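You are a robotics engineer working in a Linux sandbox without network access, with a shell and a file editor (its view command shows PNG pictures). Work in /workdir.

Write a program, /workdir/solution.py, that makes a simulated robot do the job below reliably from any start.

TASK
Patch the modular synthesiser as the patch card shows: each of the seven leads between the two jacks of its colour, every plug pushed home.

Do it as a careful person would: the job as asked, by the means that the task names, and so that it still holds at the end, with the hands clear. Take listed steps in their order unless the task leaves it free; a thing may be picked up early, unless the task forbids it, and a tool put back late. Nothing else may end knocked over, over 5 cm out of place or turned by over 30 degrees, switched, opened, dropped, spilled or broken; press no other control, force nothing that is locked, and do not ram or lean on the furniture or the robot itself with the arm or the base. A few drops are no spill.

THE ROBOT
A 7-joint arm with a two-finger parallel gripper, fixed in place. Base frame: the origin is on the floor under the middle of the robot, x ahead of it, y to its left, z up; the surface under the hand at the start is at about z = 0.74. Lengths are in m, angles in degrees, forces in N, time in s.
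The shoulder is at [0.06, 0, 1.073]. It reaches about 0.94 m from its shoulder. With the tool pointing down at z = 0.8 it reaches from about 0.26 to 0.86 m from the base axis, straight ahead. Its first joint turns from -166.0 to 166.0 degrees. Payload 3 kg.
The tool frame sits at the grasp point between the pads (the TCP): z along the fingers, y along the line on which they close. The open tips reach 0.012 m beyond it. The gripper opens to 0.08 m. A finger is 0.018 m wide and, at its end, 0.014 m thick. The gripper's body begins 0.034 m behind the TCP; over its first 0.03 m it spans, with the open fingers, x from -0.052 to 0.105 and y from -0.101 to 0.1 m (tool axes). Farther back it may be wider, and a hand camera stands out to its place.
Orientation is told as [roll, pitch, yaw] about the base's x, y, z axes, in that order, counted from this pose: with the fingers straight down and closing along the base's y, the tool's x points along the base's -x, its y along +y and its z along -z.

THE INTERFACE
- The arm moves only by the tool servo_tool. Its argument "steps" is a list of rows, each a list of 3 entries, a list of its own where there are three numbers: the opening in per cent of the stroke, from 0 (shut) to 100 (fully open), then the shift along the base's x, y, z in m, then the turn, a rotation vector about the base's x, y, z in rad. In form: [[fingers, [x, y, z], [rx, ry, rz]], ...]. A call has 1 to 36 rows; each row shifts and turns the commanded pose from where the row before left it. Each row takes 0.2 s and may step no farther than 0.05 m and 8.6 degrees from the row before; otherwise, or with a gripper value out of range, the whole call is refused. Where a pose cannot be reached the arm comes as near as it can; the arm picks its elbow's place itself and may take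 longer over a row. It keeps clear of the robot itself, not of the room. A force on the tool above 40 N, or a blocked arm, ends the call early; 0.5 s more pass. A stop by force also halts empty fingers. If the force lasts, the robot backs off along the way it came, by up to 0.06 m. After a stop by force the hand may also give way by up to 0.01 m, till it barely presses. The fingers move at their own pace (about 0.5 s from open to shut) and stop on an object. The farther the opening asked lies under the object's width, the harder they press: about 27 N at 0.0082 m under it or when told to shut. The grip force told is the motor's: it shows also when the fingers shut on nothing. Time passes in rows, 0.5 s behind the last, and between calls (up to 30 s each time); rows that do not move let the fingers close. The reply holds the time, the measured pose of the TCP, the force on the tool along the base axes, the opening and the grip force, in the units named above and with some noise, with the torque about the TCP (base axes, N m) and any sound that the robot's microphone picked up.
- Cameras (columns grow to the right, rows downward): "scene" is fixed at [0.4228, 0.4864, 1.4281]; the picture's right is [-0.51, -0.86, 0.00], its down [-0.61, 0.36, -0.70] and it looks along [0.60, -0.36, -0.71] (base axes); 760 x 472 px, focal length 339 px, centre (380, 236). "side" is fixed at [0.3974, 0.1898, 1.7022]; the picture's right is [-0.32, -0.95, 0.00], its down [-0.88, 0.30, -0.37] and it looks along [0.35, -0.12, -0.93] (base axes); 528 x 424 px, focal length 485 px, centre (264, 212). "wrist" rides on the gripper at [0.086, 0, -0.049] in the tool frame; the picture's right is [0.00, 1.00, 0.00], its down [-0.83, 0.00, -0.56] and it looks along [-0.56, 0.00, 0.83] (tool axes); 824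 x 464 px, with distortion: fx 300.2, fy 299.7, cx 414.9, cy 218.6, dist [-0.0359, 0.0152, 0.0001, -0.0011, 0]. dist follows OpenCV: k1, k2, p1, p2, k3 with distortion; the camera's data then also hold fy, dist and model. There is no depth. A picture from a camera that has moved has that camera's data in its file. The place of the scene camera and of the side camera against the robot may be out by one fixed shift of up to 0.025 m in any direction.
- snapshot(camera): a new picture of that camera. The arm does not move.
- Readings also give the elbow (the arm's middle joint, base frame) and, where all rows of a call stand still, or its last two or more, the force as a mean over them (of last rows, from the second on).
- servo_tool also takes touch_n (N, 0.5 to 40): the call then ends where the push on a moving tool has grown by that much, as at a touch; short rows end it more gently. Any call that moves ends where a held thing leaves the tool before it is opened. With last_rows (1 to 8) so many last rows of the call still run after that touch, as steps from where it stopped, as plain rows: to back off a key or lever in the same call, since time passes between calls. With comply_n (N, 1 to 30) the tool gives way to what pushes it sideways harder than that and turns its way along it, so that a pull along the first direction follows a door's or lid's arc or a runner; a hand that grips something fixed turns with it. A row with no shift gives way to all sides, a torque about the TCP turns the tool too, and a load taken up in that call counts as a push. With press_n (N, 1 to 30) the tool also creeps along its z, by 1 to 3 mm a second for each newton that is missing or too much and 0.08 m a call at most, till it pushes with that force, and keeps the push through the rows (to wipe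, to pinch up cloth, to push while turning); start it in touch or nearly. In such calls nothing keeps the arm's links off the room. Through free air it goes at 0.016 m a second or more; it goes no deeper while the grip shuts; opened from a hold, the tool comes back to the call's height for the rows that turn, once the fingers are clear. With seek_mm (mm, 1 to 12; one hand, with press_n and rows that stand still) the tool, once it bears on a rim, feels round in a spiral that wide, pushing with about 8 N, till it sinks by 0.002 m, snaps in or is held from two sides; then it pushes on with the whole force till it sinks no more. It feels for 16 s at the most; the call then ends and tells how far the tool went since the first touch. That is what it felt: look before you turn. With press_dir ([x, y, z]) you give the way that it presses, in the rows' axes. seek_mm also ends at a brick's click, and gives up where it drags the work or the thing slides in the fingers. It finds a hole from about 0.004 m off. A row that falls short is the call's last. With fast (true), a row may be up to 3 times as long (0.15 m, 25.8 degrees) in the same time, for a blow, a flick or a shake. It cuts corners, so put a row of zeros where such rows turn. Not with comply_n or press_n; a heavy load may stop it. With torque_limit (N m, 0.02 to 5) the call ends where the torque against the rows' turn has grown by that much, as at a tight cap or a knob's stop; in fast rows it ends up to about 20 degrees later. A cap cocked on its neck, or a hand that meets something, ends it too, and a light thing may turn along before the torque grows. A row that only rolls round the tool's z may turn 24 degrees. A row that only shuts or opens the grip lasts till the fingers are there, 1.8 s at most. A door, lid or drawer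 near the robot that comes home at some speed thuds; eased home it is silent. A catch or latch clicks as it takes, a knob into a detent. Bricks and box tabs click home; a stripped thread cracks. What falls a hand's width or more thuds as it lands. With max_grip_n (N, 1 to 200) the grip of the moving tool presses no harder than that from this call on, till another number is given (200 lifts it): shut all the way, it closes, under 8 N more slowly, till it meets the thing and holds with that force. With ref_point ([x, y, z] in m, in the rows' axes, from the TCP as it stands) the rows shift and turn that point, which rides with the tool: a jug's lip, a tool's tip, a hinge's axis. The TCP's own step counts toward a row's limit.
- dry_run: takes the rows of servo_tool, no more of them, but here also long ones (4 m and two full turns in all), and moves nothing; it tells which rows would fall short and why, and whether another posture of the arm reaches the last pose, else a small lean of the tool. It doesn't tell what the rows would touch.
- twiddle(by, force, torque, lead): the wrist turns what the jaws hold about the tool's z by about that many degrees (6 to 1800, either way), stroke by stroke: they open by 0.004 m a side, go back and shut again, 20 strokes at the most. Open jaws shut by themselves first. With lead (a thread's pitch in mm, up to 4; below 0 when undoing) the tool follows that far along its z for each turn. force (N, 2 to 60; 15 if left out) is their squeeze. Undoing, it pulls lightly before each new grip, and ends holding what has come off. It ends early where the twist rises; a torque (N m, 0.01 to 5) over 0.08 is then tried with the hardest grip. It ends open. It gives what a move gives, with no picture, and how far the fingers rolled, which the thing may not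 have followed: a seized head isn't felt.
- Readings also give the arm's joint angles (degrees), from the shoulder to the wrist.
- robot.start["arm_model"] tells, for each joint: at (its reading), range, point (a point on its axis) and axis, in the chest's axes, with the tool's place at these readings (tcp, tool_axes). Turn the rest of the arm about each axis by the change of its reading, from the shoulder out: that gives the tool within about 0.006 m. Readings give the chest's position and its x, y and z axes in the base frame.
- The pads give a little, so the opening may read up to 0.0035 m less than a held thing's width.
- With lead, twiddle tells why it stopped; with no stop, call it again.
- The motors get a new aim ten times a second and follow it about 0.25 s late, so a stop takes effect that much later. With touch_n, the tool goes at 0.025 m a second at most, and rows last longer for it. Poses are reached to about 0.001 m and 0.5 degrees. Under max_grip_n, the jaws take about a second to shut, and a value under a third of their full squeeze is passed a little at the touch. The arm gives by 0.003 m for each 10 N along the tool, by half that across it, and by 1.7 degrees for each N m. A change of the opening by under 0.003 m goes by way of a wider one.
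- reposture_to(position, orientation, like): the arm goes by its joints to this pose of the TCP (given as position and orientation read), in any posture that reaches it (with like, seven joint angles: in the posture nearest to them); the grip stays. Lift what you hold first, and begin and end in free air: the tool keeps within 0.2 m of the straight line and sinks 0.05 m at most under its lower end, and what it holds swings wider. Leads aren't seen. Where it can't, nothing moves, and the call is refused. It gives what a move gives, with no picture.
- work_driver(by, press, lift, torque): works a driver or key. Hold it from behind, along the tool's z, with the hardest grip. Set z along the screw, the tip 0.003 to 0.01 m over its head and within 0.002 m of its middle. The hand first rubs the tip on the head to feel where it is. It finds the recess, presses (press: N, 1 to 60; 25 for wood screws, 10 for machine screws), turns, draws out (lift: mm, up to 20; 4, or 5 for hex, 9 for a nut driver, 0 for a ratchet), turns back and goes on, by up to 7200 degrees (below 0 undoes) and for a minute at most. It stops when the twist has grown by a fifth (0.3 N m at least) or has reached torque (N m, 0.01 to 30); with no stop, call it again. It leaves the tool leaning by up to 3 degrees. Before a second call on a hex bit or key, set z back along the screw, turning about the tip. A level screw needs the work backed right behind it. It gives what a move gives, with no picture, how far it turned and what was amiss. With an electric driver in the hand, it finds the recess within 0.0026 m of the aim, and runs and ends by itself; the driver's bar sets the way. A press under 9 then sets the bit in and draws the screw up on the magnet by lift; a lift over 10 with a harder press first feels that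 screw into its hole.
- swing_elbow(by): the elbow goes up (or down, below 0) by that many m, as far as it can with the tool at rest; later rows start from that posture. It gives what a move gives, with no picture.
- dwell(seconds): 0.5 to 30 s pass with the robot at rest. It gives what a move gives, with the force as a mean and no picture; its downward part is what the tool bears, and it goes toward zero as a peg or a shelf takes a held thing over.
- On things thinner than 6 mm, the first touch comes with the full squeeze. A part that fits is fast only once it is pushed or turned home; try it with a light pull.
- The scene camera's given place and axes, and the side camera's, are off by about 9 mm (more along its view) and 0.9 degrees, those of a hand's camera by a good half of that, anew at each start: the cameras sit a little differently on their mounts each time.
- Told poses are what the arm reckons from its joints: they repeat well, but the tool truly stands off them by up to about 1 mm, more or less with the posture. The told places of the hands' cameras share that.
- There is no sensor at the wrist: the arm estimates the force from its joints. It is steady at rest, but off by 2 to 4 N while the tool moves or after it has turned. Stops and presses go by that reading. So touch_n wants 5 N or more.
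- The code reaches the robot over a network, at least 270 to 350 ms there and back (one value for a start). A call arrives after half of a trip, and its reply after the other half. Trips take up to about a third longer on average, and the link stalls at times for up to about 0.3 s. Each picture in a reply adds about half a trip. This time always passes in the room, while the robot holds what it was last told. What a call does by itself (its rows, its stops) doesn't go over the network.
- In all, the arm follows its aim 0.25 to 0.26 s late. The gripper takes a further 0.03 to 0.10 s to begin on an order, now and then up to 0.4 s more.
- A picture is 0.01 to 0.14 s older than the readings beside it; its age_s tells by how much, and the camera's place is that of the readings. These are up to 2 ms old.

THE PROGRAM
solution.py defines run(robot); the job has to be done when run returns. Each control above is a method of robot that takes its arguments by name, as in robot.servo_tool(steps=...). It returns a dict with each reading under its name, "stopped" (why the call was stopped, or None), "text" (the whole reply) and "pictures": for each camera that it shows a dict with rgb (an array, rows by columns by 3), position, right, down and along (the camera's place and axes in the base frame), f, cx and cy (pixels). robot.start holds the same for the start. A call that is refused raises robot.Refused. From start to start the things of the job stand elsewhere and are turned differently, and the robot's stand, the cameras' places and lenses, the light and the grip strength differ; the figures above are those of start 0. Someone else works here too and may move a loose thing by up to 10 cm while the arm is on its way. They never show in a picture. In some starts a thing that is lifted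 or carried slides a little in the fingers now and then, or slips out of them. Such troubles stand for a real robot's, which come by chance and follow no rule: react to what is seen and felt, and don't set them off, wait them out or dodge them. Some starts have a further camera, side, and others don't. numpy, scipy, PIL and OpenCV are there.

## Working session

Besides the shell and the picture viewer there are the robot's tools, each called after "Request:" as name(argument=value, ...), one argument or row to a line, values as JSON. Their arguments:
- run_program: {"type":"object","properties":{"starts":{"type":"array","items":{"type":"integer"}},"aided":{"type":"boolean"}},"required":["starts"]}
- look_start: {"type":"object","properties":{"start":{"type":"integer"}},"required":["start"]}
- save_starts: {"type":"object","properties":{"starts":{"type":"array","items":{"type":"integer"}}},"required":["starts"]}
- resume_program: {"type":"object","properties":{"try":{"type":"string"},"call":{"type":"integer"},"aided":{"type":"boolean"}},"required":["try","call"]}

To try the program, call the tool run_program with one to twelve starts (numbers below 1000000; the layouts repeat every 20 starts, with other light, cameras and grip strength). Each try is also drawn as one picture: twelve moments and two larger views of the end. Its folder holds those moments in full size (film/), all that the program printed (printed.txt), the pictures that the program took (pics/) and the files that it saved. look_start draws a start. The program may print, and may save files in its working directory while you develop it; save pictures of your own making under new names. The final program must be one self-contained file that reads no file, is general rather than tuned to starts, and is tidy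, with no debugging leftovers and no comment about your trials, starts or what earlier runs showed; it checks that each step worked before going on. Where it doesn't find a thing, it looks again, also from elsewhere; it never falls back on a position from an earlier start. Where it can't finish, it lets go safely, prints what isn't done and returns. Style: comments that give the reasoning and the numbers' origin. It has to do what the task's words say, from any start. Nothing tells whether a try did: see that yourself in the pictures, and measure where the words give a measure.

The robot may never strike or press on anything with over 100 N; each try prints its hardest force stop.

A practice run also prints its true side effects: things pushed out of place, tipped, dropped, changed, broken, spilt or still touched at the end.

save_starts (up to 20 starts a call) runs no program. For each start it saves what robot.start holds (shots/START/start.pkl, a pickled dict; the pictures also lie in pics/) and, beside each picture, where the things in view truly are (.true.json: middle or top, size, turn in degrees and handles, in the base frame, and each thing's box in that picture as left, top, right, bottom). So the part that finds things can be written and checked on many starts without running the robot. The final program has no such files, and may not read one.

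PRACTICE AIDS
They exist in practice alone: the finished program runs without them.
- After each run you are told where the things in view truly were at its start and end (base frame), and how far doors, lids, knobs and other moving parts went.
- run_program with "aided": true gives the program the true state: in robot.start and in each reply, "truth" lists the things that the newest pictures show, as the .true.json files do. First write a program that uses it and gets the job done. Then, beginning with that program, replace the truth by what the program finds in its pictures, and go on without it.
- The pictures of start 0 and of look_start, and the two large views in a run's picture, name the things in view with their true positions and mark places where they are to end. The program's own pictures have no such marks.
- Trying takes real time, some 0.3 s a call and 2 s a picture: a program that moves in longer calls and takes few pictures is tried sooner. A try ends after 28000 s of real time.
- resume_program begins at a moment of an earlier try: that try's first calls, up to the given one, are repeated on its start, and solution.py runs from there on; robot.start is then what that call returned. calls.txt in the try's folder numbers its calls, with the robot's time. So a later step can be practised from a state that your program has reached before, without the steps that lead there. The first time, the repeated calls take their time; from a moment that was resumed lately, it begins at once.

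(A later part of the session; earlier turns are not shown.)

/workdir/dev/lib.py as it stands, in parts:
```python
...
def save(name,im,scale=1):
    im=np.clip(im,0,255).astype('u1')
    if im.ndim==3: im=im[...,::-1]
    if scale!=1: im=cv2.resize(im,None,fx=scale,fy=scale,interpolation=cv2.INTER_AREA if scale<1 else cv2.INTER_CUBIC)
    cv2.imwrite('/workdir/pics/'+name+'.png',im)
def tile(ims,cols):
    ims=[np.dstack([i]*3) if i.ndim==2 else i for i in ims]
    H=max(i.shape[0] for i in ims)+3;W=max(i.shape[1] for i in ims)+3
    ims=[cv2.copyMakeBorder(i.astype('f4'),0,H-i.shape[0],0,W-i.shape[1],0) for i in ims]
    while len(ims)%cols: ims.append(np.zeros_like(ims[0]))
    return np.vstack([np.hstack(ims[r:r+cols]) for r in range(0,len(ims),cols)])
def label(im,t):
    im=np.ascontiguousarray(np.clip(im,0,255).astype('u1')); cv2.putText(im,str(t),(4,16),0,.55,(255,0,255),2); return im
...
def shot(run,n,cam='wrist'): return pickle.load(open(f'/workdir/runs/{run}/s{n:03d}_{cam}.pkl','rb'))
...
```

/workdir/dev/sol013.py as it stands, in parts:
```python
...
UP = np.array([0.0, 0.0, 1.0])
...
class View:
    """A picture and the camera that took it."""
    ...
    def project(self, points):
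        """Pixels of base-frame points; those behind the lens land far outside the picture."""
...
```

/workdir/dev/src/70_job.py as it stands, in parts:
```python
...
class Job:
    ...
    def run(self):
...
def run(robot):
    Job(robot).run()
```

Request:
run_program(
  starts=[3,6,11,13,15,18],
  aided=true,
)

```text
start 3: the program ran to its end; ended at 218 s after 129 calls; force stops 0; side effects: none; picture: runs/021_start3/film.png
truly, at the start (base frame, m): red modular lead middle [0.747, 0.428, 0.743]; red patch plug middle [0.754, 0.32, 0.745], turned 172.0 degrees; red patch plug middle [0.795, 0.331, 0.745], turned 176.0 degrees; blue modular lead middle [0.663, 0.418, 0.743]; blue patch plug middle [0.649, 0.31, 0.745], turned 14.0 degrees; blue patch plug middle [0.691, 0.313, 0.745], turned 163.0 degrees; pink modular lead middle [0.571, 0.34, 0.743]; pink patch plug middle [0.518, 0.245, 0.745], turned -8.0 degrees; pink patch plug middle [0.558, 0.232, 0.745], turned 141.0 degrees; yellow modular lead middle [0.432, 0.279, 0.743]; yellow patch plug middle [0.394, 0.177, 0.745], turned 1.0 degrees; yellow patch plug middle [0.436, 0.171, 0.745], turned 56.0 degrees; green modular lead middle [0.724, -0.3, 0.744]; green patch plug middle [0.731, -0.191, 0.745], turned 164.0 degrees; green patch plug middle [0.771, -0.202, 0.745], turned -12.0 degrees; orange modular lead middle [0.699, -0.311, 0.744]
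truly, at the end (base frame, m): red modular lead middle [0.747, 0.428, 0.743]; red patch plug middle [0.754, 0.32, 0.745], turned 172.0 degrees; red patch plug middle [0.795, 0.331, 0.745], turned 176.0 degrees; blue modular lead middle [0.663, 0.418, 0.743]; blue patch plug middle [0.649, 0.31, 0.745], turned 14.0 degrees; blue patch plug middle [0.691, 0.313, 0.745], turned 163.0 degrees; pink modular lead middle [0.571, 0.34, 0.743]; pink patch plug middle [0.518, 0.245, 0.745], turned -8.0 degrees; pink patch plug middle [0.558, 0.232, 0.745], turned 141.0 degrees; yellow modular lead middle [0.627, 0.229, 0.82]; yellow patch plug middle [0.623, 0.157, 0.802], turned -153.0 degrees; yellow patch plug middle [0.512, 0.216, 0.75], turned -69.0 degrees; green modular lead middle [0.55, 0.191, 0.795]; green patch plug middle [0.625, 0.129, 0.801], turned 20.0 degrees; green patch plug middle [0.385, 0.223, 0.748], turned -87.0 degrees; orange modular lead middle [0.535, 0.173, 0.76]
END wall 460 calls 129

start 6: the program ran to its end; ended at 168 s after 100 calls; force stops 0; side effects: none; picture: runs/021_start6/film.png
truly, at the start (base frame, m): red modular lead middle [0.815, 0.29, 0.743]; red patch plug middle [0.788, 0.185, 0.745], turned 153.0 degrees; red patch plug middle [0.829, 0.183, 0.745], turned 158.0 degrees; blue modular lead middle [0.736, 0.276, 0.743]; blue patch plug middle [0.7, 0.174, 0.745], turned 2.0 degrees; blue patch plug middle [0.741, 0.168, 0.745], turned 151.0 degrees; pink modular lead middle [0.573, 0.211, 0.743]; pink patch plug middle [0.528, 0.112, 0.745], turned -3.0 degrees; pink patch plug middle [0.569, 0.102, 0.745], turned 146.0 degrees; yellow modular lead middle [0.406, 0.213, 0.743]; yellow patch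 plug middle [0.431, 0.108, 0.745], turned 35.0 degrees; yellow patch plug middle [0.469, 0.125, 0.745], turned 89.0 degrees; green modular lead middle [0.744, -0.413, 0.745]; green patch plug middle [0.795, -0.315, 0.745], turned -38.0 degrees; green patch plug middle [0.826, -0.345, 0.745], turned -41.0 degrees; orange modular lead middle [0.721, -0.421, 0.745]
truly, at the end (base frame, m): red modular lead middle [0.815, 0.29, 0.743]; red patch plug middle [0.788, 0.185, 0.745], turned 153.0 degrees; red patch plug middle [0.829, 0.183, 0.745], turned 158.0 degrees; blue modular lead middle [0.736, 0.276, 0.743]; blue patch plug middle [0.7, 0.174, 0.745], turned 2.0 degrees; blue patch plug middle [0.741, 0.168, 0.745], turned 151.0 degrees; pink modular lead middle [0.573, 0.211, 0.743]; pink patch plug middle [0.528, 0.112, 0.745], turned -3.0 degrees; pink patch plug middle [0.569, 0.102, 0.745], turned 146.0 degrees; yellow modular lead middle [0.642, 0.067, 0.783]; yellow patch plug middle [0.516, 0.028, 0.745], turned 117.0 degrees; yellow patch plug middle [0.65, 0.0, 0.801], turned -155.0 degrees; green modular lead middle [0.624, 0.019, 0.804]; green patch plug middle [0.656, -0.027, 0.802], turned 45.0 degrees; green patch plug middle [0.544, -0.056, 0.748], turned 167.0 degrees; orange modular lead middle [0.61, 0.054, 0.802]
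END wall 329 calls 100

start 11: the program ran to its end; ended at 200 s after 121 calls; force stops 0; side effects: blue patch lead is still touched; picture: runs/021_start11/film.png
truly, at the start (base frame, m): red modular lead middle [0.805, 0.28, 0.744]; red patch plug middle [0.825, 0.179, 0.745], turned -156.0 degrees; red patch plug middle [0.869, 0.187, 0.745], turned -154.0 degrees; blue modular lead middle [0.796, 0.332, 0.744]; blue patch plug middle [0.741, 0.237, 0.745], turned -70.0 degrees; blue patch plug middle [0.777, 0.228, 0.745], turned -69.0 degrees; pink modular lead middle [0.696, 0.332, 0.743]; pink patch plug middle [0.65, 0.233, 0.745], turned -4.0 degrees; pink patch plug middle [0.69, 0.223, 0.745], turned 146.0 degrees; yellow modular lead middle [0.435, 0.249, 0.743]; yellow patch plug middle [0.446, 0.141, 0.745], turned 28.0 degrees; yellow patch plug middle [0.486, 0.154, 0.745], turned 82.0 degrees; green modular lead middle [0.776, -0.369, 0.743]; green patch plug middle [0.754, -0.262, 0.745], turned 167.0 degrees; green patch plug middle [0.796, -0.262, 0.745], turned 25.0 degrees; orange modular lead middle [0.624, -0.381, 0.743]
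truly, at the end (base frame, m): red modular lead middle [0.63, 0.147, 0.777]; red patch plug middle [0.51, 0.077, 0.746], turned 136.0 degrees; red patch plug middle [0.628, 0.123, 0.801], turned -177.0 degrees; blue modular lead middle [0.467, -0.035, 0.936]; blue patch plug middle [0.51, -0.025, 0.834], turned 52.0 degrees; blue patch plug middle [0.464, -0.031, 0.845], turned 95.0 degrees; pink modular lead middle [0.695, 0.332, 0.743]; pink patch plug middle [0.65, 0.233, 0.745], turned -6.0 degrees; pink patch plug middle [0.686, 0.225, 0.745], turned 118.0 degrees; yellow modular lead middle [0.435, 0.249, 0.743]; yellow patch plug middle [0.446, 0.141, 0.745], turned 28.0 degrees; yellow patch plug middle [0.486, 0.154, 0.745], turned 82.0 degrees; green modular lead middle [0.776, -0.369, 0.743]; green patch plug middle [0.754, -0.262, 0.745], turned 167.0 degrees; green patch plug middle [0.796, -0.262, 0.745], turned 25.0 degrees; orange modular lead middle [0.624, -0.381, 0.743]
END wall 456 calls 121

start 13: the program ran to its end; ended at 167 s after 93 calls; force stops 0; side effects: none; picture: runs/021_start13/film.png
truly, at the start (base frame, m): red modular lead middle [0.806, 0.334, 0.743]; red patch plug middle [0.787, 0.227, 0.745], turned 158.0 degrees; red patch plug middle [0.829, 0.227, 0.745], turned 162.0 degrees; blue modular lead middle [0.723, 0.353, 0.743]; blue patch plug middle [0.702, 0.246, 0.745], turned 10.0 degrees; blue patch plug middle [0.744, 0.246, 0.745], turned 160.0 degrees; pink modular lead middle [0.619, 0.393, 0.743]; pink patch plug middle [0.608, 0.285, 0.745], turned 15.0 degrees; pink patch plug middle [0.649, 0.289, 0.745], turned 165.0 degrees; yellow modular lead middle [0.492, 0.325, 0.743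]; yellow patch plug middle [0.522, 0.22, 0.745], turned 37.0 degrees; yellow patch plug middle [0.559, 0.239, 0.745], turned 92.0 degrees; green modular lead middle [0.783, -0.348, 0.745]; green patch plug middle [0.825, -0.242, 0.745], turned 142.0 degrees; green patch plug middle [0.862, -0.278, 0.745], turned -30.0 degrees; orange modular lead middle [0.753, -0.351, 0.743]
truly, at the end (base frame, m): red modular lead middle [0.806, 0.334, 0.743]; red patch plug middle [0.787, 0.227, 0.745], turned 158.0 degrees; red patch plug middle [0.829, 0.227, 0.745], turned 162.0 degrees; blue modular lead middle [0.723, 0.353, 0.743]; blue patch plug middle [0.702, 0.246, 0.745], turned 10.0 degrees; blue patch plug middle [0.744, 0.246, 0.745], turned 160.0 degrees; pink modular lead middle [0.619, 0.393, 0.743]; pink patch plug middle [0.608, 0.285, 0.745], turned 15.0 degrees; pink patch plug middle [0.649, 0.289, 0.745], turned 165.0 degrees; yellow modular lead middle [0.681, 0.148, 0.814]; yellow patch plug middle [0.64, 0.115, 0.801], turned -172.0 degrees; yellow patch plug middle [0.573, 0.161, 0.757], turned -120.0 degrees; green modular lead middle [0.635, 0.156, 0.813]; green patch plug middle [0.636, 0.087, 0.802], turned 8.0 degrees; green patch plug middle [0.502, 0.159, 0.748], turned -60.0 degrees; orange modular lead middle [0.75, -0.351, 0.743]
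END wall 292 calls 93

start 15: the program ran to its end; ended at 154 s after 88 calls; force stops 0; side effects: none; picture: runs/021_start15/film.png
truly, at the start (base frame, m): red modular lead middle [0.871, -0.175, 0.743]; red patch plug middle [0.819, -0.27, 0.745], turned 139.0 degrees; red patch plug middle [0.859, -0.283, 0.745], turned 144.0 degrees; blue modular lead middle [0.803, -0.119, 0.743]; blue patch plug middle [0.732, -0.202, 0.745], turned -94.0 degrees; blue patch plug middle [0.769, -0.223, 0.745], turned 142.0 degrees; pink modular lead middle [0.765, -0.117, 0.744]; pink patch plug middle [0.656, -0.132, 0.745], turned -71.0 degrees; pink patch plug middle [0.672, -0.17, 0.745], turned -70.0 degrees; yellow modular lead middle [0.638, -0.023, 0.743]; yellow patch plug middle [0.548, -0.084, 0.745], turned -34.0 degrees; yellow patch plug middle [0.578, -0.114, 0.745], turned 20.0 degrees; green modular lead middle [0.401, -0.694, 0.743]; green patch plug middle [0.441, -0.593, 0.745], turned 134.0 degrees; green patch plug middle [0.476, -0.616, 0.745], turned -8.0 degrees; orange modular lead middle [0.276, -0.61, 0.743]
truly, at the end (base frame, m): red modular lead middle [0.871, -0.175, 0.743]; red patch plug middle [0.819, -0.27, 0.745], turned 139.0 degrees; red patch plug middle [0.859, -0.283, 0.745], turned 144.0 degrees; blue modular lead middle [0.329, -0.26, 0.743]; blue patch plug middle [0.301, -0.43, 0.745], turned -8.0 degrees; blue patch plug middle [0.434, -0.125, 0.746], turned -8.0 degrees; pink modular lead middle [0.769, -0.146, 0.744]; pink patch plug middle [0.663, -0.15, 0.745], turned -95.0 degrees; pink patch plug middle [0.673, -0.182, 0.746], turned -149.0 degrees; yellow modular lead middle [0.638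, -0.023, 0.743]; yellow patch plug middle [0.548, -0.084, 0.745], turned -34.0 degrees; yellow patch plug middle [0.578, -0.114, 0.745], turned 20.0 degrees; green modular lead middle [0.401, -0.694, 0.743]; green patch plug middle [0.441, -0.593, 0.745], turned 134.0 degrees; green patch plug middle [0.476, -0.616, 0.745], turned -8.0 degrees; orange modular lead middle [0.276, -0.61, 0.743]
END wall 295 calls 88

start 18: the program ran to its end; ended at 200 s after 116 calls; force stops 0; side effects: none; picture: runs/021_start18/film.png
truly, at the start (base frame, m): red modular lead middle [0.737, 0.332, 0.743]; red patch plug middle [0.74, 0.224, 0.745], turned 63.0 degrees; red patch plug middle [0.781, 0.233, 0.745], turned 146.0 degrees; blue modular lead middle [0.762, 0.248, 0.744]; blue patch plug middle [0.775, 0.14, 0.745], turned 88.0 degrees; pink modular lead middle [0.653, 0.359, 0.743]; pink patch plug middle [0.604, 0.262, 0.745], turned -5.0 degrees; pink patch plug middle [0.644, 0.25, 0.745], turned 141.0 degrees; yellow modular lead middle [0.408, 0.258, 0.743]; yellow patch plug middle [0.427, 0.151, 0.745], turned 32.0 degrees; yellow patch plug middle [0.466, 0.166, 0.745], turned 86.0 degrees; green modular lead middle [0.715, -0.309, 0.743]; green patch plug middle [0.734, -0.202, 0.745], turned 146.0 degrees; green patch plug middle [0.773, -0.218, 0.745], turned 3.0 degrees; orange modular lead middle [0.619, -0.373, 0.743]; orange patch plug middle [0.62, -0.264, 0.745], turned 35.0 degrees
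truly, at the end (base frame, m): red modular lead middle [0.387, -0.005, 0.743]; red patch plug middle [0.452, 0.156, 0.745], turned -7.0 degrees; red patch plug middle [0.42, -0.169, 0.746], turned -116.0 degrees; blue modular lead middle [0.328, 0.073, 0.746]; blue patch plug middle [0.343, 0.231, 0.745], turned 2.0 degrees; blue patch plug middle [0.451, -0.015, 0.747], turned -76.0 degrees; pink modular lead middle [0.653, 0.358, 0.743]; pink patch plug middle [0.605, 0.261, 0.745], turned 77.0 degrees; pink patch plug middle [0.643, 0.251, 0.745], turned 29.0 degrees; yellow modular lead middle [0.408, 0.258, 0.743]; yellow patch plug middle [0.427, 0.151, 0.745], turned 33.0 degrees; yellow patch plug middle [0.467, 0.166, 0.745], turned 22.0 degrees; green modular lead middle [0.715, -0.309, 0.743]; green patch plug middle [0.734, -0.202, 0.745], turned 146.0 degrees; green patch plug middle [0.773, -0.218, 0.745], turned 3.0 degrees; orange modular lead middle [0.619, -0.373, 0.743]
END wall 379 calls 116
```

```bash
cd /workdir; for d in runs/021_*; do echo $d; grep -E "^(R|grip|MIS|push|Trace|overview)|snap scene" $d/log.txt | cut -c1-110 | sed -E 's/ +(#[0-9]+) snap scene.*/\1/' | tr '\n' ' ' | sed 's/\. / /g; s/  */ /g'; echo; done
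```

```text
runs/021_start11
overview 0.7828497 R todo ['red', 'blue', 'purple'] grip red ready [-237 192 -45.] [142 45 0.] 2.6 #40 #42 #44 #46 R hang {'red': [21, -258, 312]} push 0 snap 1.0 9 0.5 grip blue cable [-363 7 -45.] [127 0 0.] 8.4 #73 #75 #77 #79 R hang {'blue': [-75, -167, 375]} grip purple ready [ 259 -101 -46.] [-88 45 0.] 0.4 #101 #103 #105 #107 R hang {'blue': [-27, -305, 402]} push 0 snap 2.0 9 0.5 
runs/021_start13
overview 0.783446 R todo ['yellow', 'green'] grip yellow ready [-188 -176 -46.] [144 45 0.] 1.4 #40 #42 #44 #46 R hang {'yellow': [-159, -291, 315]} push 0 snap 0.7 19 0.9 grip green ready [232 189 -45.] [-115 45 0.] 2.4 #74 #76 #78 #80 R hang {'green': [-96, -261, 317]} push 0 snap 2.1 2 -0.4 
runs/021_start15
overview 0.80449456 R todo ['blue', 'purple'] grip blue barrel [-265 87 -45.] [-78 0 0.] 4.2 #39 #41 #43 #46 R hang {'blue': [203, -155, 295]} grip purple ready [ 187 -202 -46.] [-106 45 0.] 0.5 #68 #70 #72 #74 R hang {} push 0 snap 1.2 8 0.2 
runs/021_start18
overview 0.7908794 R todo ['red', 'blue', 'purple'] grip red cable [-260 134 -45.] [-73 0 0.] 6.9 #40 #42 #44 #46 R hang {'red': [-120, -226, 311]} grip blue barrel [-227 121 -45.] [-2 0 0.] 4.7 #67 #69 #71 #73 R hang {'blue': [-231, -320, 294]} grip purple ready [ 250 -126 -45.] [-96 45 0.] 0.5 #95 #97 #99 #101 R hang {} push 0 snap 0.1 10 -0.1 
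runs/021_start3
overview 0.7624515 R todo ['yellow', 'green', 'purple'] grip yellow ready [-133 -269 -46.] [77 45 0.] 0.4 #40 #42 #44 #46 R hang {'yellow': [-165, -289, 319]} push 0 snap 1.7 7 0.5 grip green ready [258 43 -45.] [-109 45 0.] 0.5 #74 #76 #78 #80 R hang {'green': [-133, -324, 316], 'orange': [-125, -321, 257]} push 0 - 1.9 7 0.4 push 2 snap 0.0 12 1.1 grip purple ready [ 144 -198 -46.] [-86 45 0.] 0.4 #109 #111 #113 #115 R hang {'orange': [-120, -129, -30]} push 0 snap 0.2 10 0.9 
runs/021_start6
overview 0.7523551 R todo ['yellow', 'green'] grip yellow ready [-261 -194 -45.] [102 30 0.] 1.5 #40 #42 #44 #46 R hang {'yellow': [-106, -292, 305]} push 0 snap 0.0 12 -0.4 grip green ready [242 31 -45.] [-141 30 0.] 4.1 #75 #77 #79 #81 R hang {'green': [-31, -300, 328], 'orange': [-46, -298, 290]} push 0 - 4.7 12 -0.1 push 2 - 4.1 14 0.4 push -2 snap 0.7 12 -0.6 
```

```bash
cd /workdir; cat >> dev/lib.py <<'E'
def scene_crop(run,n,size=130,scale=2.3,cam='scene',down=0.12):
    s=shot(run,n,cam); v=View(s['pic']); c=v.project(np.array(s['r']['position'])-down*UP); im=cv2.copyMakeBorder(s['pic']['rgb'],400,400,400,400,0)
    x,y=np.clip(c,-200,900).astype(int)+400; im=im[y-size//2:y+size//2,x-size//2:x+size//2]
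    return label(cv2.resize(im,None,fx=scale,fy=scale,interpolation=cv2.INTER_CUBIC),run[-2:].strip('t')+':%d'%n)
E
python3 - <<'E'
exec(open('/workdir/dev/lib.py').read())
ims=[scene_crop('021_start%d'%k,n,150,2.1) for k,ns in ((3,(74,76,78,80)),(6,(75,77,79,81)),(11,(73,77,79,105))) for n in ns]
save('a',tile(ims,4))
E
sed -n '/#79 /,/#92 /p' runs/021_start11/log.txt | cut -c1-170
```

```text
   #79 snap scene [-64, -169, 245] t10 [-38, -179, 304] t3
R hang {'blue': [-75, -167, 375]}
   #80 servo[19] t=135.4 w=265 p=[0.4122, -0.196, 0.7959] o=[0.0, -0.1, 70.4] f=[-0.6, 2.7, -0.5] g=0.0020 q=[-11, 14, -14, 154, 16, 13, -111] e=[0.21, -0.05, 1.36]  
   #81 servo[2] t=136.6 w=267 p=[0.4118, -0.1951, 0.7706] o=[0.0, -0.1, 70.4] f=[-1.6, 1.8, 0.6] g=0.0020 q=[-15, 19, -9, 153, 20, 9, -115] e=[0.23, -0.06, 1.34]  
   #82 servo[4] t=138.3 w=271 p=[0.4127, -0.1956, 0.7623] o=[0.0, -0.1, 70.5] f=[1.0, 2.0, 2.6] g=0.0020 q=[-17, 21, -8, 152, 21, 8, -115] e=[0.24, -0.06, 1.34] {'touch_n
   #83 servo[3] t=139.9 w=274 p=[0.4117, -0.1956, 0.7621] o=[0.0, -0.1, 70.5] f=[0.81, 0.42, -0.85] g=0.0178 q=[-17, 21, -8, 152, 21, 8, -115] e=[0.24, -0.06, 1.34]  
   #84 servo[2] t=141.1 w=276 p=[0.4114, -0.1953, 0.8114] o=[0.0, -0.1, 70.5] f=[-0.1, -0.7, -1.4] g=0.0178 q=[-10, 11, -17, 155, 12, 15, -108] e=[0.19, -0.05, 1.37]  
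===== purple
   #85 servo[4] t=142.8 w=280 p=[0.4114, -0.1953, 0.9806] o=[-0.3, 0.0, 70.9] f=[0.3, 0.2, -2.0] g=0.0178 q=[-9, -19, -21, 152, -9, 45, -93] e=[0.03, -0.02, 1.4]  
   #86 servo[11] t=145.8 w=286 p=[0.4748, -0.0192, 0.9948] o=[0.1, 20.3, -4.6] f=[-2.0, 0.0, -2.0] g=0.0178 q=[-7, -5, 4, 134, 1, 72, 1] e=[0.11, -0.0, 1.4]  
   #87 servo[1] t=146.8 w=288 p=[0.4734, -0.0201, 0.9946] o=[0.1, 19.6, -4.5] f=[-1.2, 1.1, -1.6] g=0.0178 q=[-7, -6, 4, 135, 1, 71, 1] e=[0.11, 0.0, 1.4]  
   #88 snap wrist 
   #89 servo[8] t=150.3 w=297 p=[0.6228, -0.3308, 1.0383] o=[0.0, 10.6, -34.5] f=[-2.5, 1.9, -1.0] g=0.0178 q=[-23, 27, -10, 84, 5, 80, 1] e=[0.25, -0.1, 1.32]  
   #90 snap wrist 
   #91 dry_run every row is in reach
grip purple ready [ 259. -101.  -46.] [-88.  45.   0.] 0.4
   #92 servo[14] t=155.4 w=310 p=[0.5358, -0.3348, 0.798] o=[0.0, 44.8, -92.6] f=[-1.5, 2.9, -1.9] g=0.0178 q=[-36, 47, -11, 91, 40, 81, 26] e=[0.28, -0.18, 1.23]  
```

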